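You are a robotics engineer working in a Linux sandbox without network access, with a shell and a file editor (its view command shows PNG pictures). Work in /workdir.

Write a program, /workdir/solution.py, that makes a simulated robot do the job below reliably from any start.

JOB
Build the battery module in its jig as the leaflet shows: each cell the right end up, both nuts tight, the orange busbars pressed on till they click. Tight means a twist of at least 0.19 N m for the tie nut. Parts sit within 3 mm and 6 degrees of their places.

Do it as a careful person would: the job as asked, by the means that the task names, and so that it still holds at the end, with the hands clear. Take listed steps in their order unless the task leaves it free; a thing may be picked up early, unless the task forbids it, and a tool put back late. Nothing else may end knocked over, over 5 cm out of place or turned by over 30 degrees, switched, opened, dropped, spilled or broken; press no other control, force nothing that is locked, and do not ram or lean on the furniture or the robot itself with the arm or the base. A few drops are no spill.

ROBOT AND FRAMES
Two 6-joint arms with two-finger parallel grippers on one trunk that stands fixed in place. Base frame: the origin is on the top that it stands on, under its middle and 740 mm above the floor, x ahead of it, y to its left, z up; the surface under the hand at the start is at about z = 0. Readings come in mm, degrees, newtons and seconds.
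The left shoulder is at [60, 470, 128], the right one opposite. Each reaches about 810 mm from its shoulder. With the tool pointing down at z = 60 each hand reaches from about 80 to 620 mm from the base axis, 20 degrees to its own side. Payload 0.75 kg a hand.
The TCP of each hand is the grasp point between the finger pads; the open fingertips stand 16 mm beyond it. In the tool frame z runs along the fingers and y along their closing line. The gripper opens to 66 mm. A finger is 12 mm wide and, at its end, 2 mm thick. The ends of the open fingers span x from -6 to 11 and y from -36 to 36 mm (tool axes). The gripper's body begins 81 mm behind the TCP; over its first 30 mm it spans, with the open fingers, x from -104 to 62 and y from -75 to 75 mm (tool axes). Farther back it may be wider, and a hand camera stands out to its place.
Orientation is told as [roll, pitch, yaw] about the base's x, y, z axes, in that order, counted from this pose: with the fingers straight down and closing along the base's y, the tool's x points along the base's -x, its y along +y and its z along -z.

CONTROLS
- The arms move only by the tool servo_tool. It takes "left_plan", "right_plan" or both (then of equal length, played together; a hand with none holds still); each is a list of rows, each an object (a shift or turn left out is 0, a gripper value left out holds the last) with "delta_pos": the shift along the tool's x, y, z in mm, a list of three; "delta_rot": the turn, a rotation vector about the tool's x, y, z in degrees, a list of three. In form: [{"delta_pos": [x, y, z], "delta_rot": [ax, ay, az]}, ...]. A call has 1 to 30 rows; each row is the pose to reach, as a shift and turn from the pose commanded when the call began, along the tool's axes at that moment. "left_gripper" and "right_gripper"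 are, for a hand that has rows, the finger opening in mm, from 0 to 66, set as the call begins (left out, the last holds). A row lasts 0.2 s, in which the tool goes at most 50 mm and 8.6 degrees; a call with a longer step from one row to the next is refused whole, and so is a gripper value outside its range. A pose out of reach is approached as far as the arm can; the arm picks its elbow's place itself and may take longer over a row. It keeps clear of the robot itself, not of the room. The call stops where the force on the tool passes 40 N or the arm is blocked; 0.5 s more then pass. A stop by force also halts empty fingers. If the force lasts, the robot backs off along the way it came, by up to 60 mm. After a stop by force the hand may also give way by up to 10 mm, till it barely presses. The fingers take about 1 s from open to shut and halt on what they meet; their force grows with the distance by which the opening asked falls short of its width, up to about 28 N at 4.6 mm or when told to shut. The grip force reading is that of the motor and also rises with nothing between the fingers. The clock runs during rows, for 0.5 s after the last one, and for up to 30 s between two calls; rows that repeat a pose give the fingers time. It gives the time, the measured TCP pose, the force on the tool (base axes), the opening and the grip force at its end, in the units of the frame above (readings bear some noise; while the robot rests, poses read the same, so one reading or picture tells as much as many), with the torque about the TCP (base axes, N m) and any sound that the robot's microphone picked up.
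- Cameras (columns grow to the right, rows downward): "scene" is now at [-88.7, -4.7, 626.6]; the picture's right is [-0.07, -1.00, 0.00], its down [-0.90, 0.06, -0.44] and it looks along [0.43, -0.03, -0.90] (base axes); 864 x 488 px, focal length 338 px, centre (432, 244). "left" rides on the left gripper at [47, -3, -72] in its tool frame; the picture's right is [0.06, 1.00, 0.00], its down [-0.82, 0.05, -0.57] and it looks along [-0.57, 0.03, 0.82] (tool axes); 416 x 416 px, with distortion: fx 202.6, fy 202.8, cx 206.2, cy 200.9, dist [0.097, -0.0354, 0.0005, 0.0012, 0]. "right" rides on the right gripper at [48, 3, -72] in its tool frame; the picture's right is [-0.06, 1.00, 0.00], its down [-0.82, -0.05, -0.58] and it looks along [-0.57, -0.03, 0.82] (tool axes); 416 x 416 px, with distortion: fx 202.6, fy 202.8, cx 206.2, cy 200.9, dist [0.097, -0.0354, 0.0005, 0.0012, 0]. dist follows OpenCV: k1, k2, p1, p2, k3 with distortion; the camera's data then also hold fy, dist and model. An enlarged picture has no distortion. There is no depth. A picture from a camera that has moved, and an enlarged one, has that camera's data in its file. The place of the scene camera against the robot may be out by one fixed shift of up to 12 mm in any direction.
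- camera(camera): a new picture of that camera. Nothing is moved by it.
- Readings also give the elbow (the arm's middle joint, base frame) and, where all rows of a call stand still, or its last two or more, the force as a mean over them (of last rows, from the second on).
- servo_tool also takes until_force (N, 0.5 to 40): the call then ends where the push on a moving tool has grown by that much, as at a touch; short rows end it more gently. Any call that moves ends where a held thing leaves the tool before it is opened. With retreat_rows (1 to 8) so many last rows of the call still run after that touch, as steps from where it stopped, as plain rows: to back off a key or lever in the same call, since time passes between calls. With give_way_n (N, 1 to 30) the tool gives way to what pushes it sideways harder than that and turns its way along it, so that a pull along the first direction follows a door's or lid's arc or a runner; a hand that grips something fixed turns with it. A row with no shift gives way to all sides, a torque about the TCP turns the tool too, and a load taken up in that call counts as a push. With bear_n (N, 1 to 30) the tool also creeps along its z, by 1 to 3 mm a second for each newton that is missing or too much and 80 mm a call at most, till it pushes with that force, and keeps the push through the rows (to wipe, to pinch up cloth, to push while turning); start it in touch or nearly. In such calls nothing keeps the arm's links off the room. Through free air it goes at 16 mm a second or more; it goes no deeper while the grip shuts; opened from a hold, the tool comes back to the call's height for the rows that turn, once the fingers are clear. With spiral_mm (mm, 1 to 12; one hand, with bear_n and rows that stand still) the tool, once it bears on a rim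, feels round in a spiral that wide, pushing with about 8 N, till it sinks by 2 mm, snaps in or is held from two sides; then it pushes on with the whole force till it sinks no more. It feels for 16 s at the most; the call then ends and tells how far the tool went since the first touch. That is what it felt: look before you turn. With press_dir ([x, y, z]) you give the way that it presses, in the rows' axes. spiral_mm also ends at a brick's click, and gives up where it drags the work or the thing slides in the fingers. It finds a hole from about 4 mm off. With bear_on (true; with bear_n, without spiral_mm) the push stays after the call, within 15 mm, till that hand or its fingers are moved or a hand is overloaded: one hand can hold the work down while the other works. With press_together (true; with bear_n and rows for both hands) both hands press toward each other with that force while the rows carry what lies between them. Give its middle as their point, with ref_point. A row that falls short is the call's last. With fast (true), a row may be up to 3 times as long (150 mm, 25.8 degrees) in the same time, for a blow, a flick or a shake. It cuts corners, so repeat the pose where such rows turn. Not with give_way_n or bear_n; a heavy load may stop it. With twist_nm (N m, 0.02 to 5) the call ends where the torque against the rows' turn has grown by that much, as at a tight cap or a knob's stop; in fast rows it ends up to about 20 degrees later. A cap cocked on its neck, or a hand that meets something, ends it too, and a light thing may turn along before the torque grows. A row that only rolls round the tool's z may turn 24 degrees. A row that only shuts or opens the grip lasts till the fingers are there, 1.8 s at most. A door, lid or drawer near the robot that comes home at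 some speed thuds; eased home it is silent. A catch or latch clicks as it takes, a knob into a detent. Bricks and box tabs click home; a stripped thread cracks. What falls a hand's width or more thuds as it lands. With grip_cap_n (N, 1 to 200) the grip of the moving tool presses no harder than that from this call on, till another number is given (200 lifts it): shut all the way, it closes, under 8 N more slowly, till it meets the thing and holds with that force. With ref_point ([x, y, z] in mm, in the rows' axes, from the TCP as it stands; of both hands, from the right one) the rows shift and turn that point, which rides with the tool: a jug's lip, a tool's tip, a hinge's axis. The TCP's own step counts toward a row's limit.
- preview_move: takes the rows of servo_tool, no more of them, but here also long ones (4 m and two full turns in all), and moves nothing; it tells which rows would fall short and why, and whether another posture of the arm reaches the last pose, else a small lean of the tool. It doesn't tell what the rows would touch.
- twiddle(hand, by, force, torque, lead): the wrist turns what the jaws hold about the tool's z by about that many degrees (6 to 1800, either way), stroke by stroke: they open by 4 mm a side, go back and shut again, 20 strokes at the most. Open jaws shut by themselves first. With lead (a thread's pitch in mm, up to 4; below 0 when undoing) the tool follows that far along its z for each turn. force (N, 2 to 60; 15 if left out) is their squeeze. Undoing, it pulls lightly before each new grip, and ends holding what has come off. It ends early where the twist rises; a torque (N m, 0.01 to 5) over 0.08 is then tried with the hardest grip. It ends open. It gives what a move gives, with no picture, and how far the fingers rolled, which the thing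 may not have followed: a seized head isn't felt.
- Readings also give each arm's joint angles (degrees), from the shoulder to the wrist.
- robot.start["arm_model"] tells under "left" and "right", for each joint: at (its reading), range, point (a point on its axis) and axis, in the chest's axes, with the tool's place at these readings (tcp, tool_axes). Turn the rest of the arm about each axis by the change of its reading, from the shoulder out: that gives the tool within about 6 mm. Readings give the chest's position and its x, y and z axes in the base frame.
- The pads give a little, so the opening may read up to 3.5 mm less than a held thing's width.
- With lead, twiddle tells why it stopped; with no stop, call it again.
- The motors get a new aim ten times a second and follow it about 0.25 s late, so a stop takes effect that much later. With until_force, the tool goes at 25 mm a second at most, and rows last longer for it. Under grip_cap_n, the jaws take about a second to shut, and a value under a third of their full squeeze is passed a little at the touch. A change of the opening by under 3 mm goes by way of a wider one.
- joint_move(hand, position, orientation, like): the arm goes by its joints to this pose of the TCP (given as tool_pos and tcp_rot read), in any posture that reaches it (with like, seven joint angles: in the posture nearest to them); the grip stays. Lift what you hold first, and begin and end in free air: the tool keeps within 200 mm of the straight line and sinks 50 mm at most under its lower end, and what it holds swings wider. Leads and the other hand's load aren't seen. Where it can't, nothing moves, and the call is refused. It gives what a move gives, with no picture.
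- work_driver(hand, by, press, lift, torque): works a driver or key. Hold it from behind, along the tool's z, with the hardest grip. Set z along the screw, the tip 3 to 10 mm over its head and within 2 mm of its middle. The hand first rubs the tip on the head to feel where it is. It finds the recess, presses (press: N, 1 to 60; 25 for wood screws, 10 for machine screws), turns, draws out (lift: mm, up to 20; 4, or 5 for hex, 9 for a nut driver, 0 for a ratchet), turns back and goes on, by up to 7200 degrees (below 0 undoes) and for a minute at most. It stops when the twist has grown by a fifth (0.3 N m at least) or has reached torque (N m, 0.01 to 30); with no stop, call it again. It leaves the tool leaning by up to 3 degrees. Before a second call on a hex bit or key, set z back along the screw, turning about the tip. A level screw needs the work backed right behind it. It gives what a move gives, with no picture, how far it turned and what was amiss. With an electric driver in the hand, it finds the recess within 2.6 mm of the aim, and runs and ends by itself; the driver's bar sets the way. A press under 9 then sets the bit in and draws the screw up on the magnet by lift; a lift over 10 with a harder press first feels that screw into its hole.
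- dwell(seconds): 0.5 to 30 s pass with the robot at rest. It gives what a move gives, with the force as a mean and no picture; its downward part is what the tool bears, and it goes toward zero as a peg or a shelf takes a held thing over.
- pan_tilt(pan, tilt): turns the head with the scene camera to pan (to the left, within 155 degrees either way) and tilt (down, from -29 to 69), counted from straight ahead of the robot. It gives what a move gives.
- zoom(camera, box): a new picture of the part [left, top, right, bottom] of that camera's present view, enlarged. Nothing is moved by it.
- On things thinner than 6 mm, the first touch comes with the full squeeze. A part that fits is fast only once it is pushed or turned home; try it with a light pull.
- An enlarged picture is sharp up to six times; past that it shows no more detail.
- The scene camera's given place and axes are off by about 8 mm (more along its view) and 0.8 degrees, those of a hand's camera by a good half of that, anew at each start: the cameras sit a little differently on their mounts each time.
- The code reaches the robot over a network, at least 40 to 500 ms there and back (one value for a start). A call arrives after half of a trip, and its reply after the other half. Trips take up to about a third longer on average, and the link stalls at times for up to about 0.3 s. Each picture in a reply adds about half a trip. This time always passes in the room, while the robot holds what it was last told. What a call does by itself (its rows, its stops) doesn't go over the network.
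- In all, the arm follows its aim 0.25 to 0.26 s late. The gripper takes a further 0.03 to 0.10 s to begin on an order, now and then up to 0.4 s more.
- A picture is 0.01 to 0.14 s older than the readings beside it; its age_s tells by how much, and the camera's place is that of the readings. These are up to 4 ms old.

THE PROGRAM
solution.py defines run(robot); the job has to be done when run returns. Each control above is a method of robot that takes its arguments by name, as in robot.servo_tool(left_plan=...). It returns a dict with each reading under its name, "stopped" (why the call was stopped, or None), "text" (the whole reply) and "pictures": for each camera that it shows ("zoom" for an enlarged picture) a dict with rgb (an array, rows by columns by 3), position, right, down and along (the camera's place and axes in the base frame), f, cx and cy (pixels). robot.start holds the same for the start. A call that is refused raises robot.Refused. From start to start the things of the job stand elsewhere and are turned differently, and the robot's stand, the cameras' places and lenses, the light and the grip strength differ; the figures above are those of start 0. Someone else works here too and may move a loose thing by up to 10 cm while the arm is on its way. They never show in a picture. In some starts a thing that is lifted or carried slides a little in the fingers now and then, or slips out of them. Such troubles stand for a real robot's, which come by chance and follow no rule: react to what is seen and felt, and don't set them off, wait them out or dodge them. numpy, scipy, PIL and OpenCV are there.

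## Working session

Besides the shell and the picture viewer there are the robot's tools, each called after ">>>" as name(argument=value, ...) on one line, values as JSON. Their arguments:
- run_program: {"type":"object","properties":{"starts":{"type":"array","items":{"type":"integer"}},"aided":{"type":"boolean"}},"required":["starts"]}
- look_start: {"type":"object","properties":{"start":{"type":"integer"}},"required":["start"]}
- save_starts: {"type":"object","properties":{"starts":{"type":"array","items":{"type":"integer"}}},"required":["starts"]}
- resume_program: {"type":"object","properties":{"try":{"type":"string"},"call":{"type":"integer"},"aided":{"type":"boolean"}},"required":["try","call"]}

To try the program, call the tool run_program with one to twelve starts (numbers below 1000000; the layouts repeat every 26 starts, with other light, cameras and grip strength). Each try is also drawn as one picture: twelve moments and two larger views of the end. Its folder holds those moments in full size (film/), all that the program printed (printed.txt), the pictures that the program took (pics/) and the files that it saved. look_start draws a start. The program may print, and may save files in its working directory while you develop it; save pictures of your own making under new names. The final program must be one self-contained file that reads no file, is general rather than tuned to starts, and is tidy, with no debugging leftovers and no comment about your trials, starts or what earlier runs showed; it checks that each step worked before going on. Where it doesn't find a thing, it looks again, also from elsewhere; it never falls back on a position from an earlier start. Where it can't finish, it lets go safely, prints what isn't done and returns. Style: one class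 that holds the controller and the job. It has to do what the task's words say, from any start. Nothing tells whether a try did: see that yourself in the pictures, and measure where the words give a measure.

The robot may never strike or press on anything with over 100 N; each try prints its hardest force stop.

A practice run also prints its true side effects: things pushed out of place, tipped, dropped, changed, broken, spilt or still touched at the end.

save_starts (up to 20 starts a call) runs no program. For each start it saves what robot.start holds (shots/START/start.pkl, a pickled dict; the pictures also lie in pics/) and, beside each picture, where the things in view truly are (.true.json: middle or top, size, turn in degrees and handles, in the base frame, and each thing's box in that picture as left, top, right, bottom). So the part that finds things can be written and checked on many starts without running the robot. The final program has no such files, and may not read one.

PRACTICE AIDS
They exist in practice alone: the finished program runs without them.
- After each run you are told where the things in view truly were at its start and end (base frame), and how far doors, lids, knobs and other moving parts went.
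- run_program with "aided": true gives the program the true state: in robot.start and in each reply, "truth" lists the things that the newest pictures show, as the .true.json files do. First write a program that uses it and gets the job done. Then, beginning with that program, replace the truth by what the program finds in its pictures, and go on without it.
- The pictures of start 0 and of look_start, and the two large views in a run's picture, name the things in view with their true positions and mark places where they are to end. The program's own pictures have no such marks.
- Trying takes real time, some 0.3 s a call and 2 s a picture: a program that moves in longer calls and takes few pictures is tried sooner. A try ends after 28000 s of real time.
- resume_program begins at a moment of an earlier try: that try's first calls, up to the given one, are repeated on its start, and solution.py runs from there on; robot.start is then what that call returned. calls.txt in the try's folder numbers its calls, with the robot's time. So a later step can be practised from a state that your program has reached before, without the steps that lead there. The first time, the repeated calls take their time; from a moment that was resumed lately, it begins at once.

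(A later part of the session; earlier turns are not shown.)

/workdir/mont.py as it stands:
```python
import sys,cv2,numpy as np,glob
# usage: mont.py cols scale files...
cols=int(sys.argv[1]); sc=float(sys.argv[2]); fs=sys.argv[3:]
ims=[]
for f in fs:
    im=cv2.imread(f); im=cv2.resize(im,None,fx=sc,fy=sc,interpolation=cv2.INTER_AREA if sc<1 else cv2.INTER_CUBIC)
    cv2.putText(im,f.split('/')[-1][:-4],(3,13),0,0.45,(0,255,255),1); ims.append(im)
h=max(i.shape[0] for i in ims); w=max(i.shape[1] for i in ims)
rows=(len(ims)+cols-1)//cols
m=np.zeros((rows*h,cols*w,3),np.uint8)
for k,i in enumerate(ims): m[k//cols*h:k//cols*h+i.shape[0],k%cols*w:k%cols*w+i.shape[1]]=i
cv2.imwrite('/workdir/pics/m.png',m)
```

>>> run_program(starts=[340,341,342,343,344,345,346,347,348,349])

```text
start 340: the program ran to its end; ended at 852 s after 566 calls; force stops 0; side effects: none; picture: runs/066_start340/film.png
truly, at the start (base frame, mm): lower cell holder middle [61.0, -183.0, 47.0], turned 109.0 degrees; cooling plate middle [346.0, 263.0, 21.0], turned 74.0 degrees; upper cell holder middle [319.0, -435.0, 7.0], turned 4.0 degrees; module cell middle [103.0, 253.0, 39.0], turned -80.0 degrees; module cell middle [50.0, 288.0, 39.0], turned -33.0 degrees; module cell middle [65.0, 201.0, 39.0], turned 14.0 degrees; module cell middle [140.0, 304.0, 39.0], turned 61.0 degrees; module cell middle [163.0, 174.0, 39.0], turned 108.0 degrees; module cell middle [73.0, 158.0, 39.0], turned 155.0 degrees; module cell middle [118.0, 166.0, 39.0], turned -158.0 degrees; module cell middle [57.0, 245.0, 39.0], turned -111.0 degrees; module cell middle [110.0, 210.0, 39.0], turned -64.0 degrees; module cell middle [148.0, 261.0, 39.0], turned -17.0 degrees; module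 cell middle [95.0, 296.0, 39.0], turned 30.0 degrees; module cell middle [156.0, 218.0, 39.0], turned 77.0 degrees; insulated busbar middle [400.0, 44.0, 17.0], turned -92.0 degrees
truly, at the end (base frame, mm): lower cell holder middle [222.0, -40.0, 57.0], turned -90.0 degrees; cooling plate middle [222.0, -41.0, 53.0], turned 90.0 degrees; upper cell holder middle [319.0, -435.0, 7.0], turned 4.0 degrees; module cell middle [205.0, 25.0, 49.0], turned 112.0 degrees; module cell middle [241.0, 24.0, 49.0], turned -164.0 degrees; module cell middle [204.0, -53.0, 49.0], turned 165.0 degrees; module cell middle [205.0, -2.0, 49.0], turned -69.0 degrees; module cell middle [205.0, -80.0, 49.0], turned 18.0 degrees; module cell middle [241.0, -80.0, 49.0], turned -135.0 degrees; module cell middle [205.0, -106.0, 49.0], turned -88.0 degrees; module cell middle [241.0, -54.0, 49.0], turned 39.0 degrees; module cell middle [205.0, -28.0, 49.0], turned 126.0 degrees; module cell middle [240.0, -28.0, 49.0], turned 113.0 degrees; module cell middle [241.0, -2.0, 49.0], turned -126.0 degrees; module cell middle [240.0, -105.0, 49.0], turned 166.0 degrees; insulated busbar middle [400.0, 44.0, 17.0], turned -92.0 degrees
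drop lower [ 1. -0. 44.] call 53
Trouble with the lower holder: dropped on purpose.
drop plate [ 1. -1. 56.] call 479
Trouble with the cooling plate: dropped on purpose.
Trouble with the cooling plate: there is no room to take it.
Trouble with the cooling plate: there is no room to take it.
Trouble with the cooling plate: there is no room to take it.
Trouble with the cooling plate: there is no room to take it.
Trouble with the cooling plate: there is no room to take it.
Trouble with the cooling plate: there is no room to take it.
Trouble with the cooling plate: there is no room to take it.
Trouble with the cooling plate: there is no room to take it.
Trouble with the cooling plate: there is no room to take it.
Not done: the cooling plate, the upper holder, a tie nut, a tie nut, a busbar, a busbar, a busbar
calls 566 t=798.7 real=837 cpu=128

start 341: the program ran to its end; ended at 1179 s after 815 calls; force stops 0; side effects: none; picture: runs/066_start341/film.png
truly, at the start (base frame, mm): lower cell holder middle [171.0, -234.0, 47.0], turned 95.0 degrees; cooling plate middle [308.0, 568.0, 21.0], turned 146.0 degrees; upper cell holder middle [312.0, -359.0, 7.0], turned -89.0 degrees; module cell middle [342.0, 345.0, 39.0], turned -61.0 degrees; module cell middle [280.0, 361.0, 39.0], turned -14.0 degrees; module cell middle [323.0, 284.0, 39.0], turned 33.0 degrees; module cell middle [360.0, 406.0, 39.0], turned 80.0 degrees; module cell middle [425.0, 291.0, 39.0], turned 127.0 degrees; module cell middle [344.0, 246.0, 39.0], turned 174.0 degrees; module cell middle [384.0, 268.0, 39.0], turned -139.0 degrees; module cell middle [301.0, 323.0, 39.0], turned -92.0 degrees; module cell middle [363.0, 307.0, 39.0], turned -45.0 degrees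; module cell middle [382.0, 368.0, 39.0], turned 2.0 degrees; module cell middle [320.0, 384.0, 39.0], turned 49.0 degrees; module cell middle [403.0, 329.0, 39.0], turned 96.0 degrees; insulated busbar middle [399.0, 112.0, 17.0], turned -83.0 degrees
truly, at the end (base frame, mm): lower cell holder middle [272.0, 60.0, 57.0], turned -90.0 degrees; cooling plate middle [271.0, 61.0, 53.0], turned -90.0 degrees; upper cell holder middle [155.0, 67.0, 7.0], turned -93.0 degrees; module cell middle [290.0, 73.0, 49.0], turned 149.0 degrees; module cell middle [254.0, 125.0, 49.0], turned 77.0 degrees; module cell middle [253.0, -5.0, 49.0], turned -57.0 degrees; module cell middle [290.0, 99.0, 49.0], turned 93.0 degrees; module cell middle [254.0, 73.0, 49.0], turned 37.0 degrees; module cell middle [254.0, 21.0, 49.0], turned 84.0 degrees; module cell middle [290.0, -5.0, 49.0], turned 132.0 degrees; module cell middle [254.0, 47.0, 49.0], turned 56.0 degrees; module cell middle [290.0, 21.0, 49.0], turned -134.0 degrees; module cell middle [290.0, 125.0, 49.0], turned -87.0 degrees; module cell middle [254.0, 99.0, 49.0], turned 139.0 degrees; module cell middle [290.0, 47.0, 49.0], turned 8.0 degrees; insulated busbar middle [399.0, 112.0, 17.0], turned -83.0 degrees
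drop lower [ 1.  1. 14.] call 59
Trouble with the lower holder: dropped on purpose.
drop plate [ 0.  1. 56.] call 428
Trouble with the cooling plate: dropped on purpose.
drop upper [ 4. -4. 69.] call 461
Trouble with the upper holder: dropped on purpose.
Trouble with the upper holder: it sits badly in the hand.
Trouble with the upper holder: it catches on its way in.
Trouble with the upper holder: it sits badly in the hand.
Trouble with the upper holder: it sits badly in the hand.
Trouble with the upper holder: it sits badly in the hand.
Trouble with the upper holder: it sits badly in the hand.
Trouble with the upper holder: it sits badly in the hand.
Trouble with the upper holder: it sits badly in the hand.
Trouble with the upper holder: it sits badly in the hand.
Not done: the upper holder, a tie nut, a tie nut, a busbar, a busbar, a busbar
calls 815 t=1178.5 real=1125 cpu=73

start 342: the program ran to its end; ended at 669 s after 331 calls; force stops 0; side effects: none; picture: runs/066_start342/film.png
truly, at the start (base frame, mm): lower cell holder middle [129.0, -291.0, 47.0], turned -174.0 degrees; cooling plate middle [492.0, 367.0, 21.0], turned -162.0 degrees; upper cell holder middle [314.0, -363.0, 7.0], turned -92.0 degrees; module cell middle [179.0, 228.0, 39.0], turned -119.0 degrees; module cell middle [160.0, 289.0, 39.0], turned -72.0 degrees; module cell middle [118.0, 212.0, 39.0], turned -25.0 degrees; module cell middle [241.0, 244.0, 39.0], turned 22.0 degrees; module cell middle [177.0, 129.0, 39.0], turned 69.0 degrees; module cell middle [96.0, 174.0, 39.0], turned 116.0 degrees; module cell middle [137.0, 151.0, 39.0], turned 163.0 degrees; module cell middle [139.0, 250.0, 39.0], turned -150.0 degrees; module cell middle [158.0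, 190.0, 39.0], turned -103.0 degrees; module cell middle [219.0, 206.0, 39.0], turned -56.0 degrees; module cell middle [201.0, 267.0, 39.0], turned -9.0 degrees; module cell middle [198.0, 167.0, 39.0], turned 38.0 degrees; insulated busbar middle [374.0, 144.0, 17.0], turned -77.0 degrees
truly, at the end (base frame, mm): lower cell holder middle [271.0, -40.0, 62.0], turned -90.0 degrees; cooling plate middle [492.0, 367.0, 21.0], turned -162.0 degrees; upper cell holder middle [314.0, -363.0, 7.0], turned -92.0 degrees; module cell middle [179.0, 228.0, 39.0], turned -119.0 degrees; module cell middle [160.0, 289.0, 39.0], turned -72.0 degrees; module cell middle [118.0, 212.0, 39.0], turned -25.0 degrees; module cell middle [241.0, 244.0, 39.0], turned 22.0 degrees; module cell middle [177.0, 129.0, 39.0], turned 69.0 degrees; module cell middle [96.0, 174.0, 39.0], turned 116.0 degrees; module cell middle [137.0, 151.0, 39.0], turned 163.0 degrees; module cell middle [139.0, 250.0, 39.0], turned -150.0 degrees; module cell middle [158.0, 190.0, 39.0], turned -103.0 degrees; module cell middle [219.0, 206.0, 39.0], turned -56.0 degrees; module cell middle [201.0, 267.0, 39.0], turned -9.0 degrees; module cell middle [198.0, 167.0, 39.0], turned 38.0 degrees; insulated busbar middle [374.0, 144.0, 17.0], turned -77.0 degrees
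drop lower [ 1. -1. 42.] call 56
Trouble with the lower holder: dropped on purpose.
Trouble with the lower holder: none was found standing.
Trouble with the lower holder: none was found standing.
Trouble with the lower holder: none was found standing.
Trouble with the lower holder: none was found standing.
Trouble with the lower holder: none was found standing.
Trouble with the lower holder: none was found standing.
Trouble with the lower holder: none was found standing.
Trouble with the lower holder: none was found standing.
Trouble with the lower holder: none was found standing.
Not done: the lower holder, a minus-up cell, a minus-up cell, a minus-up cell, a minus-up cell, a minus-up cell, a minus-up cell, a plus-up cell, a plus-up cell, a plus-up cell, a plus-up cell, a plus-up cell, a plus-up cell, the cooling plate, the upper holder, a tie nut, a tie nut, a busbar, a busbar, a busbar
calls 331 t=668.8 real=579 cpu=110

start 343: the program ran to its end; ended at 1794 s after 1054 calls; force stops 0; side effects: none; picture: runs/066_start343/film.png
truly, at the start (base frame, mm): lower cell holder middle [131.0, -293.0, 47.0], turned 142.0 degrees; cooling plate middle [524.0, 340.0, 21.0], turned 129.0 degrees; upper cell holder middle [326.0, -263.0, 7.0], turned -80.0 degrees; module cell middle [270.0, 346.0, 39.0], turned -92.0 degrees; module cell middle [225.0, 391.0, 39.0], turned -45.0 degrees; module cell middle [222.0, 303.0, 39.0], turned 2.0 degrees; module cell middle [317.0, 388.0, 39.0], turned 49.0 degrees; module cell middle [313.0, 256.0, 39.0], turned 96.0 degrees; module cell middle [221.0, 259.0, 39.0], turned 143.0 degrees; module cell middle [267.0, 258.0, 39.0], turned -170.0 degrees; module cell middle [224.0, 347.0, 39.0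], turned -123.0 degrees; module cell middle [268.0, 302.0, 39.0], turned -76.0 degrees; module cell middle [316.0, 344.0, 39.0], turned -29.0 degrees; module cell middle [271.0, 390.0, 39.0], turned 18.0 degrees; module cell middle [314.0, 300.0, 39.0], turned 65.0 degrees; insulated busbar middle [389.0, 131.0, 17.0], turned -84.0 degrees
truly, at the end (base frame, mm): lower cell holder middle [272.0, 60.0, 57.0], turned -90.0 degrees; cooling plate middle [271.0, 59.0, 53.0], turned 90.0 degrees; upper cell holder middle [272.0, 60.0, 82.0], turned -90.0 degrees; module cell middle [253.0, 124.0, 49.0], turned 57.0 degrees; module cell middle [254.0, 46.0, 49.0], turned 112.0 degrees; module cell middle [290.0, 98.0, 49.0], turned 139.0 degrees; module cell middle [290.0, 21.0, 49.0], turned 7.0 degrees; module cell middle [253.0, 21.0, 49.0], turned -106.0 degrees; module cell middle [254.0, -6.0, 49.0], turned -100.0 degrees; module cell middle [254.0, 72.0, 49.0], turned 34.0 degrees; module cell middle [289.0, 72.0, 49.0], turned 40.0 degrees; module cell middle [254.0, 99.0, 49.0], turned 107.0 degrees; module cell middle [289.0, -5.0, 49.0], turned -85.0 degrees; insulated busbar middle [272.0, 112.0, 97.0], turned -90.0 degrees; insulated busbar middle [272.0, 7.0, 98.0], turned -90.0 degrees; insulated busbar middle [272.0, 60.0, 97.0], turned -90.0 degrees
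drop lower [22.  8. 43.] call 50
Trouble with the lower holder: dropped on purpose.
drop plate [ 1.  0. 37.] call 461
Trouble with the cooling plate: dropped on purpose.
drop upper [ 3. -2. 60.] call 491
Trouble with the upper holder: dropped on purpose.
drop busbar [-0.  0. 10.] call 844
Trouble with a busbar: dropped on purpose.
Trouble with a busbar: it was set down and needs a new look.
drop busbar [ 0.  3. 24.] call 903
Trouble with a busbar: dropped on purpose.
Trouble with a busbar: it is not where it was seen.
Trouble with a busbar: it is not where it was seen.
Trouble with a busbar: it is not where it was seen.
Trouble with a busbar: something is in the way of the left hand.
Trouble with a busbar: it is not where it was seen.
Trouble with a busbar: something is in the way of the left hand.
Trouble with a busbar: it is not where it was seen.
Trouble with a busbar: it is not where it was seen.
Trouble with a busbar: something is in the way of the left hand.
Not done: a busbar
calls 1054 t=1793.6 real=1671 cpu=107

start 344: the program ran to its end; ended at 783 s after 315 calls; force stops 0; side effects: none; picture: runs/066_start344/film.png
truly, at the start (base frame, mm): lower cell holder middle [89.0, -309.0, 47.0], turned 150.0 degrees; cooling plate middle [146.0, 197.0, 21.0], turned 67.0 degrees; upper cell holder middle [352.0, -341.0, 7.0], turned -97.0 degrees; module cell middle [331.0, 261.0, 39.0], turned -75.0 degrees; module cell middle [275.0, 292.0, 39.0], turned -28.0 degrees; module cell middle [297.0, 207.0, 39.0], turned 19.0 degrees; module cell middle [364.0, 315.0, 39.0], turned 66.0 degrees; module cell middle [397.0, 188.0, 39.0], turned 113.0 degrees; module cell middle [308.0, 164.0, 39.0], turned 160.0 degrees; module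 cell middle [353.0, 176.0, 39.0], turned -153.0 degrees; module cell middle [286.0, 250.0, 39.0], turned -106.0 degrees; module cell middle [342.0, 219.0, 39.0], turned -59.0 degrees; module cell middle [375.0, 273.0, 39.0], turned -12.0 degrees; module cell middle [319.0, 304.0, 39.0], turned 35.0 degrees; module cell middle [386.0, 230.0, 39.0], turned 82.0 degrees; insulated busbar middle [410.0, 40.0, 17.0], turned -96.0 degrees
truly, at the end (base frame, mm): lower cell holder middle [291.0, -53.0, 41.0], turned -91.0 degrees; cooling plate middle [146.0, 197.0, 21.0], turned 67.0 degrees; upper cell holder middle [352.0, -341.0, 7.0], turned -97.0 degrees; module cell middle [331.0, 261.0, 39.0], turned -75.0 degrees; module cell middle [275.0, 292.0, 39.0], turned -28.0 degrees; module cell middle [297.0, 207.0, 39.0], turned 19.0 degrees; module cell middle [364.0, 315.0, 39.0], turned 66.0 degrees; module cell middle [397.0, 188.0, 39.0], turned 113.0 degrees; module cell middle [308.0, 164.0, 39.0], turned 160.0 degrees; module cell middle [353.0, 176.0, 39.0], turned -153.0 degrees; module cell middle [286.0, 250.0, 39.0], turned -106.0 degrees; module cell middle [342.0, 219.0, 39.0], turned -59.0 degrees; module cell middle [375.0, 273.0, 39.0], turned -12.0 degrees; module cell middle [319.0, 304.0, 39.0], turned 35.0 degrees; module cell middle [386.0, 230.0, 39.0], turned 82.0 degrees; insulated busbar middle [410.0, 40.0, 17.0], turned -96.0 degrees
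drop lower [ 6.  3. 59.] call 50
Trouble with the lower holder: dropped on purpose.
Trouble with the lower holder: it is not in the hand.
Trouble with the lower holder: none was found standing.
Trouble with the lower holder: none was found standing.
Trouble with the lower holder: none was found standing.
Trouble with the lower holder: none was found standing.
Trouble with the lower holder: none was found standing.
Trouble with the lower holder: none was found standing.
Trouble with the lower holder: none was found standing.
Trouble with the lower holder: none was found standing.
Not done: the lower holder, a minus-up cell, a minus-up cell, a minus-up cell, a minus-up cell, a minus-up cell, a minus-up cell, a plus-up cell, a plus-up cell, a plus-up cell, a plus-up cell, a plus-up cell, a plus-up cell, the cooling plate, the upper holder, a tie nut, a tie nut, a busbar, a busbar, a busbar
calls 315 t=783.2 real=629 cpu=109

start 345: the program ran to its end; ended at 1438 s after 941 calls; force stops 1, the hardest at 40 N; side effects: none; picture: runs/066_start345/film.png
truly, at the start (base frame, mm): lower cell holder middle [225.0, -368.0, 47.0], turned 114.0 degrees; cooling plate middle [50.0, 236.0, 21.0], turned 92.0 degrees; upper cell holder middle [358.0, -311.0, 7.0], turned -94.0 degrees; module cell middle [331.0, 318.0, 39.0], turned -119.0 degrees; module cell middle [312.0, 379.0, 39.0], turned -72.0 degrees; module cell middle [270.0, 302.0, 39.0], turned -25.0 degrees; module cell middle [393.0, 334.0, 39.0], turned 22.0 degrees; module cell middle [329.0, 219.0, 39.0], turned 69.0 degrees; module cell middle [248.0, 263.0, 39.0], turned 116.0 degrees; module cell middle [288.0, 241.0, 39.0], turned 163.0 degrees; module cell middle [291.0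, 340.0, 39.0], turned -150.0 degrees; module cell middle [310.0, 280.0, 39.0], turned -103.0 degrees; module cell middle [371.0, 296.0, 39.0], turned -56.0 degrees; module cell middle [353.0, 356.0, 39.0], turned -9.0 degrees; module cell middle [350.0, 257.0, 39.0], turned 38.0 degrees; insulated busbar middle [435.0, 111.0, 17.0], turned -87.0 degrees
truly, at the end (base frame, mm): lower cell holder middle [272.0, 10.0, 57.0], turned -90.0 degrees; cooling plate middle [272.0, 9.0, 53.0], turned 90.0 degrees; upper cell holder middle [272.0, 10.0, 82.0], turned -91.0 degrees; module cell middle [254.0, 75.0, 49.0], turned 91.0 degrees; module cell middle [291.0, 74.0, 49.0], turned 59.0 degrees; module cell middle [254.0, -4.0, 49.0], turned 125.0 degrees; module cell middle [254.0, 49.0, 49.0], turned -73.0 degrees; module cell middle [254.0, -29.0, 49.0], turned -21.0 degrees; module cell middle [254.0, -55.0, 49.0], turned 54.0 degrees; module cell middle [290.0, -3.0, 49.0], turned 0.0 degrees; module cell middle [254.0, 23.0, 49.0], turned 127.0 degrees; module cell middle [290.0, 22.0, 49.0], turned -146.0 degrees; module cell middle [290.0, 49.0, 49.0], turned -159.0 degrees; module cell middle [290.0, -55.0, 49.0], turned -53.0 degrees; insulated busbar middle [273.0, 62.0, 97.0], turned -90.0 degrees; insulated busbar middle [272.0, 10.0, 97.0], turned -90.0 degrees
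drop lower [ 0. -0. 13.] call 60
Trouble with the lower holder: dropped on purpose.
drop plate [ 0.  0. 57.] call 434
Trouble with the cooling plate: dropped on purpose.
drop upper [ 1.  1. 55.] call 463
Trouble with the upper holder: dropped on purpose.
drop busbar [  2. -10.  41.] call 807
Trouble with a busbar: dropped on purpose.
drop busbar [-2. -2. 19.] call 853
Trouble with a busbar: dropped on purpose.
drop busbar [-1. -1. 30.] call 900
Trouble with a busbar: dropped on purpose.
The module is built.
calls 941 t=1437.5 real=1363 cpu=80

start 346: the program ran to its end; ended at 1524 s after 994 calls; force stops 0; side effects: none; picture: runs/066_start346/film.png
truly, at the start (base frame, mm): lower cell holder middle [138.0, -308.0, 47.0], turned -155.0 degrees; cooling plate middle [392.0, 297.0, 21.0], turned -114.0 degrees; upper cell holder middle [315.0, -328.0, 7.0], turned -90.0 degrees; module cell middle [243.0, 319.0, 39.0], turned -93.0 degrees; module cell middle [199.0, 366.0, 39.0], turned -46.0 degrees; module cell middle [194.0, 278.0, 39.0], turned 1.0 degrees; module cell middle [291.0, 361.0, 39.0], turned 48.0 degrees; module cell middle [284.0, 229.0, 39.0], turned 95.0 degrees; module cell middle [192.0, 234.0, 39.0], turned 142.0 degrees; module cell middle [238.0, 231.0, 39.0], turned -171.0 degrees; module cell middle [197.0, 322.0, 39.0], turned -124.0 degrees; module cell middle [240.0, 275.0, 39.0], turned -77.0 degrees; module cell middle [289.0, 317.0, 39.0], turned -30.0 degrees; module cell middle [245.0, 363.0, 39.0], turned 17.0 degrees; module cell middle [286.0, 273.0, 39.0], turned 64.0 degrees; insulated busbar middle [409.0, 129.0, 17.0], turned -90.0 degrees
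truly, at the end (base frame, mm): lower cell holder middle [272.0, 10.0, 57.0], turned -90.0 degrees; cooling plate middle [272.0, 9.0, 53.0], turned -90.0 degrees; upper cell holder middle [272.0, 10.0, 82.0], turned -90.0 degrees; module cell middle [254.0, 75.0, 49.0], turned 16.0 degrees; module cell middle [290.0, 75.0, 49.0], turned 127.0 degrees; module cell middle [254.0, -3.0, 49.0], turned 112.0 degrees; module cell middle [254.0, 49.0, 49.0], turned 138.0 degrees; module cell middle [254.0, -29.0, 49.0], turned 7.0 degrees; module cell middle [290.0, -29.0, 49.0], turned -87.0 degrees; module cell middle [254.0, -55.0, 49.0], turned -80.0 degrees; module cell middle [290.0, -3.0, 49.0], turned 47.0 degrees; module cell middle [254.0, 23.0, 49.0], turned 32.0 degrees; module cell middle [290.0, 23.0, 49.0], turned 80.0 degrees; module cell middle [290.0, 49.0, 49.0], turned 171.0 degrees; module cell middle [290.0, -55.0, 49.0], turned 135.0 degrees; insulated busbar middle [409.0, 129.0, 17.0], turned -90.0 degrees
drop lower [ 0.  0. 43.] call 51
Trouble with the lower holder: dropped on purpose.
drop plate [ 1. -0. 37.] call 461
Trouble with the cooling plate: dropped on purpose.
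Trouble with the upper holder: it is not where it was seen.
drop upper [-1.  0. 32.] call 515
Trouble with the upper holder: dropped on purpose.
drop busbar [-9.  0. 41.] call 836
Trouble with a busbar: dropped on purpose.
Trouble with a busbar: it is not where it was seen.
Trouble with a busbar: it is not where it was seen.
Trouble with a busbar: it is not where it was seen.
Trouble with a busbar: it is not where it was seen.
Trouble with a busbar: it is not where it was seen.
Trouble with a busbar: it is not where it was seen.
Trouble with a busbar: it is not where it was seen.
Trouble with a busbar: it is not where it was seen.
Trouble with a busbar: it is not where it was seen.
Not done: a busbar, a busbar, a busbar
calls 994 t=1524.0 real=1471 cpu=117

start 347: the program ran to its end; ended at 983 s after 695 calls; force stops 1, the hardest at 40 N; side effects: none; picture: runs/066_start347/film.png
truly, at the start (base frame, mm): lower cell holder middle [36.0, -247.0, 47.0], turned -124.0 degrees; cooling plate middle [278.0, 429.0, 21.0], turned -133.0 degrees; upper cell holder middle [231.0, -347.0, 7.0], turned -75.0 degrees; module cell middle [126.0, 212.0, 39.0], turned -64.0 degrees; module cell middle [65.0, 231.0, 39.0], turned -17.0 degrees; module cell middle [104.0, 152.0, 39.0], turned 30.0 degrees; module cell middle [148.0, 272.0, 39.0], turned 77.0 degrees; module cell middle [206.0, 153.0, 39.0], turned 124.0 degrees; module cell middle [124.0, 112.0, 39.0], turned 171.0 degrees; module cell middle [165.0, 133.0, 39.0], turned -142.0 degrees; module cell middle [85.0, 191.0, 39.0], turned -95.0 degrees; module cell middle [146.0, 172.0, 39.0], turned -48.0 degrees; module cell middle [167.0, 232.0, 39.0], turned -1.0 degrees; module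 cell middle [106.0, 251.0, 39.0], turned 46.0 degrees; module cell middle [187.0, 193.0, 39.0], turned 93.0 degrees; insulated busbar middle [336.0, 70.0, 17.0], turned -78.0 degrees
truly, at the end (base frame, mm): lower cell holder middle [222.0, -40.0, 57.0], turned -90.0 degrees; cooling plate middle [221.0, -41.0, 53.0], turned -90.0 degrees; upper cell holder middle [65.0, -32.0, 7.0], turned -94.0 degrees; module cell middle [239.0, -28.0, 49.0], turned 82.0 degrees; module cell middle [240.0, 24.0, 49.0], turned 134.0 degrees; module cell middle [240.0, -106.0, 49.0], turned 101.0 degrees; module cell middle [240.0, -2.0, 49.0], turned -96.0 degrees; module cell middle [240.0, -80.0, 49.0], turned 155.0 degrees; module cell middle [204.0, -80.0, 49.0], turned -138.0 degrees; module cell middle [204.0, -106.0, 49.0], turned -111.0 degrees; module cell middle [240.0, -54.0, 49.0], turned 56.0 degrees; module cell middle [204.0, -28.0, 49.0], turned 21.0 degrees; module cell middle [204.0, 24.0, 49.0], turned 130.0 degrees; module cell middle [204.0, -2.0, 49.0], turned -164.0 degrees; module cell middle [204.0, -54.0, 49.0], turned 163.0 degrees; insulated busbar middle [336.0, 70.0, 17.0], turned -78.0 degrees
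drop lower [ 0.  1. 14.] call 59
Trouble with the lower holder: dropped on purpose.
drop plate [ 0. -1. 37.] call 465
Trouble with the cooling plate: dropped on purpose.
Trouble with the cooling plate: there is no room to take it.
Trouble with the cooling plate: there is no room to take it.
Trouble with the cooling plate: it is not where it was seen.
drop upper [ 8. -4. 57.] call 531
Trouble with the upper holder: dropped on purpose.
Trouble with the upper holder: it is not where it was seen.
Trouble with the upper holder: it is not where it was seen.
Trouble with the upper holder: it is not where it was seen.
Trouble with the upper holder: the right arm did not get where it was sent.
Trouble with the upper holder: the right arm did not get where it was sent.
Trouble with the upper holder: the right arm did not get where it was sent.
Trouble with the upper holder: the right arm did not get where it was sent.
Trouble with the upper holder: the right arm did not get where it was sent.
Trouble with the upper holder: the right arm did not get where it was sent.
Not done: the upper holder, a tie nut, a tie nut, a busbar, a busbar, a busbar
calls 695 t=982.8 real=871 cpu=105

start 348: the program ran to its end; ended at 708 s after 335 calls; force stops 0; side effects: none; picture: runs/066_start348/film.png
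truly, at the start (base frame, mm): lower cell holder middle [196.0, -313.0, 47.0], turned 87.0 degrees; cooling plate middle [343.0, 449.0, 21.0], turned 21.0 degrees; upper cell holder middle [301.0, -304.0, 7.0], turned -91.0 degrees; module cell middle [368.0, 288.0, 39.0], turned -71.0 degrees; module cell middle [311.0, 315.0, 39.0], turned -24.0 degrees; module cell middle [339.0, 232.0, 39.0], turned 23.0 degrees; module cell middle [398.0, 344.0, 39.0], turned 70.0 degrees; module cell middle [440.0, 219.0, 39.0], turned 117.0 degrees; module cell middle [353.0, 190.0, 39.0], turned 164.0 degrees; module cell middle [397.0, 205.0, 39.0], turned -149.0 degrees; module cell middle [325.0, 273.0, 39.0], turned -102.0 degrees; module cell middle [383.0, 246.0, 39.0], turned -55.0 degrees; module cell middle [412.0, 303.0, 39.0], turned -8.0 degrees; module cell middle [354.0, 330.0, 39.0], turned 39.0 degrees; module cell middle [426.0, 261.0, 39.0], turned 86.0 degrees; insulated busbar middle [399.0, 90.0, 17.0], turned -90.0 degrees
truly, at the end (base frame, mm): lower cell holder middle [242.0, 17.0, 41.0], turned -91.0 degrees; cooling plate middle [343.0, 449.0, 21.0], turned 21.0 degrees; upper cell holder middle [301.0, -304.0, 7.0], turned -91.0 degrees; module cell middle [368.0, 288.0, 39.0], turned -71.0 degrees; module cell middle [311.0, 315.0, 39.0], turned -24.0 degrees; module cell middle [339.0, 232.0, 39.0], turned 23.0 degrees; module cell middle [398.0, 344.0, 39.0], turned 70.0 degrees; module cell middle [440.0, 219.0, 39.0], turned 117.0 degrees; module cell middle [353.0, 190.0, 39.0], turned 164.0 degrees; module cell middle [397.0, 205.0, 39.0], turned -149.0 degrees; module cell middle [325.0, 273.0, 39.0], turned -102.0 degrees; module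 cell middle [383.0, 246.0, 39.0], turned -55.0 degrees; module cell middle [412.0, 303.0, 39.0], turned -8.0 degrees; module cell middle [354.0, 330.0, 39.0], turned 39.0 degrees; module cell middle [426.0, 261.0, 39.0], turned 86.0 degrees; insulated busbar middle [399.0, 90.0, 17.0], turned -90.0 degrees
drop lower [ 0. -0. 43.] call 50
Trouble with the lower holder: dropped on purpose.
Trouble with the lower holder: it is not in the hand.
Trouble with the lower holder: none was found standing.
Trouble with the lower holder: none was found standing.
Trouble with the lower holder: none was found standing.
Trouble with the lower holder: none was found standing.
Trouble with the lower holder: none was found standing.
Trouble with the lower holder: none was found standing.
Trouble with the lower holder: none was found standing.
Trouble with the lower holder: none was found standing.
Not done: the lower holder, a minus-up cell, a minus-up cell, a minus-up cell, a minus-up cell, a minus-up cell, a minus-up cell, a plus-up cell, a plus-up cell, a plus-up cell, a plus-up cell, a plus-up cell, a plus-up cell, the cooling plate, the upper holder, a tie nut, a tie nut, a busbar, a busbar, a busbar
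calls 335 t=708.3 real=601 cpu=103

start 349: the program ran to its end; ended at 581 s after 303 calls; force stops 0; side effects: none; picture: runs/066_start349/film.png
truly, at the start (base frame, mm): lower cell holder middle [69.0, -268.0, 47.0], turned 11.0 degrees; cooling plate middle [342.0, 331.0, 21.0], turned 107.0 degrees; upper cell holder middle [285.0, -365.0, 7.0], turned -76.0 degrees; module cell middle [119.0, 250.0, 39.0], turned -121.0 degrees; module cell middle [102.0, 311.0, 39.0], turned -74.0 degrees; module cell middle [57.0, 235.0, 39.0], turned -27.0 degrees; module cell middle [181.0, 264.0, 39.0], turned 20.0 degrees; module cell middle [114.0, 151.0, 39.0], turned 67.0 degrees; module cell middle [35.0, 197.0, 39.0], turned 114.0 degrees; module cell middle [74.0, 174.0, 39.0], turned 161.0 degrees; module cell middle [80.0, 273.0, 39.0], turned -152.0 degrees; module cell middle [97.0, 212.0, 39.0], turned -105.0 degrees; module cell middle [159.0, 226.0, 39.0], turned -58.0 degrees; module cell middle [141.0, 288.0, 39.0], turned -11.0 degrees; module cell middle [136.0, 188.0, 39.0], turned 36.0 degrees; insulated busbar middle [350.0, 101.0, 17.0], turned -81.0 degrees
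truly, at the end (base frame, mm): lower cell holder middle [199.0, -24.0, 41.0], turned -91.0 degrees; cooling plate middle [342.0, 331.0, 21.0], turned 107.0 degrees; upper cell holder middle [285.0, -365.0, 7.0], turned -76.0 degrees; module cell middle [119.0, 250.0, 39.0], turned -121.0 degrees; module cell middle [102.0, 311.0, 39.0], turned -74.0 degrees; module cell middle [57.0, 235.0, 39.0], turned -27.0 degrees; module cell middle [181.0, 264.0, 39.0], turned 20.0 degrees; module cell middle [114.0, 151.0, 39.0], turned 67.0 degrees; module cell middle [35.0, 197.0, 39.0], turned 114.0 degrees; module cell middle [74.0, 174.0, 39.0], turned 161.0 degrees; module cell middle [80.0, 273.0, 39.0], turned -152.0 degrees; module cell middle [97.0, 212.0, 39.0], turned -105.0 degrees; module cell middle [159.0, 226.0, 39.0], turned -58.0 degrees; module cell middle [141.0, 288.0, 39.0], turned -11.0 degrees; module cell middle [136.0, 188.0, 39.0], turned 36.0 degrees; insulated busbar middle [350.0, 101.0, 17.0], turned -81.0 degrees
drop lower [-13.  -3.  53.] call 51
Trouble with the lower holder: dropped on purpose.
Trouble with the lower holder: it is not in the hand.
Trouble with the lower holder: none was found standing.
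Trouble with the lower holder: none was found standing.
Trouble with the lower holder: none was found standing.
Trouble with the lower holder: none was found standing.
Trouble with the lower holder: none was found standing.
Trouble with the lower holder: none was found standing.
Trouble with the lower holder: none was found standing.
Trouble with the lower holder: none was found standing.
Not done: the lower holder, a minus-up cell, a minus-up cell, a minus-up cell, a minus-up cell, a minus-up cell, a minus-up cell, a plus-up cell, a plus-up cell, a plus-up cell, a plus-up cell, a plus-up cell, a plus-up cell, the cooling plate, the upper holder, a tie nut, a tie nut, a busbar, a busbar, a busbar
calls 303 t=580.8 real=570 cpu=106
```

```bash
cd /workdir && tail -5 solution.py && ls runs/066_start342/film && python mont.py 3 0.62 runs/066_start34[0-46-9]/film/11_*
```

```text
        super().check_load(arm, place)
def run(robot):
    s = Dropper(robot)
    try: s.build()
    finally: s.finish()
00_0s.png
01_27s.png
02_60s.png
03_86s.png
04_114s.png
05_145s.png
06_200s.png
07_257s.png
08_328s.png
09_412s.png
10_546s.png
11_669s.png
```

View /workdir/pics/m.png

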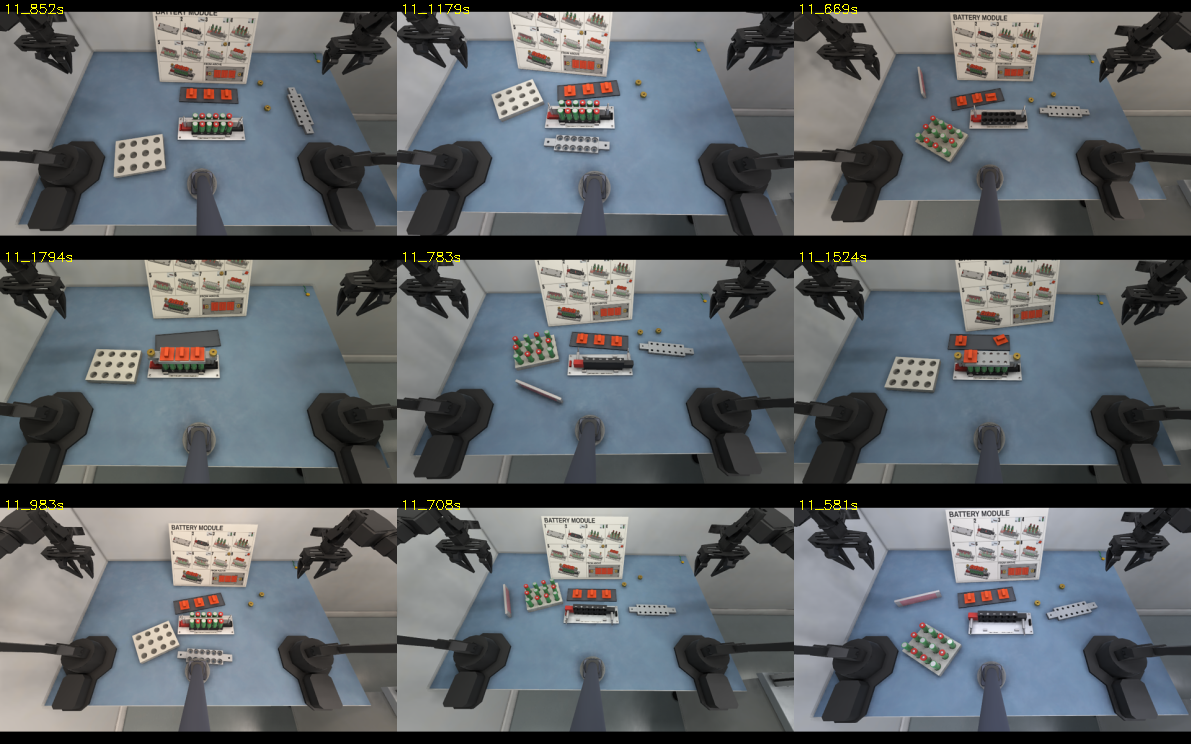

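```bash
cd /workdir && f() { awk -F'[][]' -v a=$2 -v b=$3 '$2>=a && $2<=b' runs/066_start$1/log.txt | grep -v "sees \(plus\|minus\|nut\|leaf\)" | cut -c1-150; }; echo 346; f 346 848 875 | head -60; echo; echo 342; f 342 56 75 | grep -v "busbar\|upper\|plate" | head -40
```

```text
346
[850]    s sees busbar29 ok n=133 share=1.00 surp=2.4 step=[ 2.31  0.71 -3.84  0.03  0.09 -0.  ]
[850]    s sees busbar29 ok n=133 share=1.00 surp=2.6 step=[ 2.44  0.68 -4.22  0.11  0.02 -0.02]
[850]    s sees busbar31 ok n=126 share=1.00 surp=2.3 step=[ 0.5   0.83 -1.94  0.03  0.39  0.12]
[850]    s sees busbar31 ok n=34 share=0.97 surp=0.6 step=[ 0.08  0.3  -0.41 -0.    0.06  0.  ]
[850]    s sees busbar31 ok n=126 share=0.88 surp=2.2 step=[ 0.19  0.84 -1.87  0.1   0.24  0.08]
[850]    s sees busbar31 ok n=67 share=0.98 surp=2.1 step=[ 0.84  0.98 -2.34 -0.03  0.27  0.08]
[850]    s sees busbar30 ok n=38 share=0.82 surp=1.1 step=[ 0.76  1.02  1.16  1.69 -0.55 -1.13]
[850] found busbar 1.56 [334.  84.   5.] 0
[850]    s sees busbar30 ok n=38 share=0.82 surp=1.1 step=[ 0.76  1.02  1.16  1.69 -0.55 -1.13]
[850] ** choice busbar left 9.4 0.5 180 [ -1.07   0.    28.25  -0.   -20.    -0.  ]
[852] l move to [337.2  84.5  99.3] err=[ 1.34  0.35  0.7  -0.13 -0.09  0.17] F=[1.0, -1.4, 3.6] g=47.1 
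[853]    l sees busbar30 NO n=127 share=0.00 surp=0.0 step=[0. 0. 0. 0. 0. 0.]
[853]    l sees jig12 ok n=70 share=0.94 surp=2.3 step=[ 1.36 -0.15  0.88  0.03 -0.16 -0.13]
[853]    l sees lower14 NO n=52 share=0.48 surp=2.3 step=[ 0.46  0.21  0.7  -0.   -0.01  0.17]
[853]    l sees upper15 NO n=100 share=0.38 surp=1.8 step=[-0.24  0.25 -0.17  0.11 -0.23  0.08]
[854]    l sees busbar30 NO n=127 share=0.03 surp=5.0 step=[-22.57   2.1    5.22  -1.9   -6.17  -4.11]
[854]    l sees jig12 ok n=71 share=0.96 surp=1.5 step=[ 0.32 -0.24  0.57  0.05 -0.03 -0.02]
[854]    l sees lower14 ok n=51 share=0.51 surp=2.5 step=[ 0.21  0.36  0.52  0.02 -0.02  0.14]
[854]    l sees upper15 NO n=100 share=0.30 surp=1.7 step=[-0.21  0.21 -0.38  0.   -0.17 -0.02]
[854] ** MISHAP a busbar it is not where it was seen
[856] l move (contact) to [334.4  85.7 124. ] err=[-0.81  0.39 -1.2   0.12  0.07  0.15] F=[-1.6, 0.6, -4.9] g=56.9 
[858] l move to [332.7 438.1 230.7] err=[ 2.16 -1.49 -0.46 -0.12  0.07 -0.12] F=[7.0, -0.8, 3.2] g=56.9 
[867]    s sees busbar29 ok n=133 share=1.00 surp=2.5 step=[ 2.3   0.74 -3.8   0.01  0.12 -0.03]
[867]    s sees busbar29 ok n=133 share=1.00 surp=2.7 step=[ 2.43  0.69 -4.24  0.11  0.03 -0.02]
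[867]    s sees busbar31 ok n=126 share=1.00 surp=2.3 step=[ 0.62  0.83 -2.03  0.03  0.42  0.11]
[867]    s sees busbar31 ok n=34 share=0.97 surp=0.6 step=[ 0.08  0.3  -0.52 -0.02  0.07  0.01]
[867]    s sees busbar31 ok n=126 share=0.88 surp=2.2 step=[ 0.19  0.81 -1.86  0.11  0.24  0.08]
[867]    s sees busbar31 ok n=67 share=0.98 surp=2.1 step=[ 0.83  0.95 -2.35 -0.03  0.27  0.08]
[867]    s sees busbar30 ok n=38 share=0.82 surp=1.0 step=[ 0.89  0.96  1.11  1.54 -0.5  -1.21]
[867] found busbar 1.26 [334.  84.   5.] 0
[867]    s sees busbar30 ok n=38 share=0.82 surp=1.0 step=[ 0.89  0.96  1.11  1.54 -0.5  -1.21]
[867] ** choice busbar left 19.4 0.5 180 [ -1.07   0.    28.25  -0.   -20.    -0.  ]
[867] ** choice busbar left 12.7 0.0 0 [  1.07  -0.    28.25  31.26  -0.   177.27]
[869] l move to [337.2  85.3  99. ] err=[ 1.1   1.11  0.31 -0.14  0.01  0.13] F=[0.9, -1.3, 3.3] g=46.9 
[870]    l sees busbar30 NO n=127 share=0.00 surp=0.0 step=[0. 0. 0. 0. 0. 0.]
[870]    l sees jig12 ok n=72 share=0.96 surp=2.3 step=[ 1.38  0.26  0.77  0.07 -0.18 -0.14]
[870]    l sees lower14 ok n=52 share=0.54 surp=2.2 step=[ 0.35  0.27  0.58 -0.05 -0.06  0.12]
[870]    l sees upper15 NO n=98 share=0.34 surp=2.0 step=[-0.22  0.28 -0.45 -0.03 -0.18 -0.04]
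[871]    l sees busbar30 NO n=127 share=0.01 surp=5.1 step=[-22.87  -0.05   5.34  -1.49  -6.7   -2.86]
[871]    l sees jig12 ok n=71 share=0.96 surp=1.4 step=[ 0.14 -0.31  0.23 -0.01 -0.04 -0.06]
[871]    l sees lower14 NO n=52 share=0.50 surp=1.9 step=[0.05 0.4  0.09 0.04 0.   0.09]
[871]    l sees upper15 NO n=98 share=0.31 surp=1.8 step=[-0.15  0.28 -0.38  0.01 -0.1  -0.01]
[871] ** MISHAP a busbar it is not where it was seen
[873] l move (contact) to [336.1  85.7 126.1] err=[ 0.3   0.59 -0.3   0.13 -0.13 -0.04] F=[-0.4, 0.6, -4.9] g=57.1 
[875] l move to [333.  438.3 230.1] err=[ 2.42 -1.02 -1.12  0.01 -0.03 -0.12] F=[7.0, -1.2, 3.0] g=57.1 

342
[56] r move to [279.  -40.4  74.8] err=[-0.42 -0.93 -2.5  -0.28  0.13  0.21] F=[-1.1, 0.9, 2.1] g=61.0 
[58] ** MISHAP the lower holder dropped on purpose
[60] r move (contact) to [279.  -40.9 102.4] err=[-0.13 -0.26 -1.51 -0.1   0.    0.08] F=[-0.2, 1.8, -5.5] g=9.8 
[61] r move to [ 332.1 -438.5  228.7] err=[ 2.12  1.4  -1.21  0.05  0.11  0.24] F=[5.2, 1.2, 0.7] g=9.8 
[71]    s sees jig12 ok n=274 share=0.92 surp=2.4 step=[-1.88  0.34  3.88  0.01  0.19  0.1 ]
[71]    s sees lower14 ok n=361 share=0.71 surp=4.5 step=[-7.3   1.48  8.83  0.11 12.    0.6 ]
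[71]    s sees lower14 NO n=362 share=0.38 surp=1.7 step=[-3.79  2.29  2.83  0.14  3.81  0.63]
[71]    s sees lower14 NO n=431 share=0.48 surp=1.5 step=[-2.06  1.66  2.35 -1.47  3.49  0.  ]
[71]    s sees lower14 NO n=430 share=0.37 surp=1.6 step=[-3.19  1.27  5.08 -0.51  3.41  0.46]
[71]    s sees lower14 ok n=457 share=0.66 surp=4.0 step=[ 2.94  3.59 -1.21 -0.54 10.62 -2.66]
[71]    s sees lower14 NO n=456 share=0.41 surp=2.3 step=[-3.25  3.89  7.01  2.9  -3.23 -1.02]
[73] l move to [379.6 330.8 230.5] err=[-0.63  0.29  0.5   0.01 -0.16 -0.03] F=[-2.3, 1.2, -1.7] g=66.0 
[74]    l sees jig12 ok n=60 share=0.97 surp=1.0 step=[ 1.6  -1.47  2.15 -0.25  0.1   0.06]
[75] l move to [327.7  90.4 237.1] err=[-2.64  0.34  7.29 -0.52 -0.31 -0.24] F=[-6.6, 10.4, -5.9] g=66.0 
```

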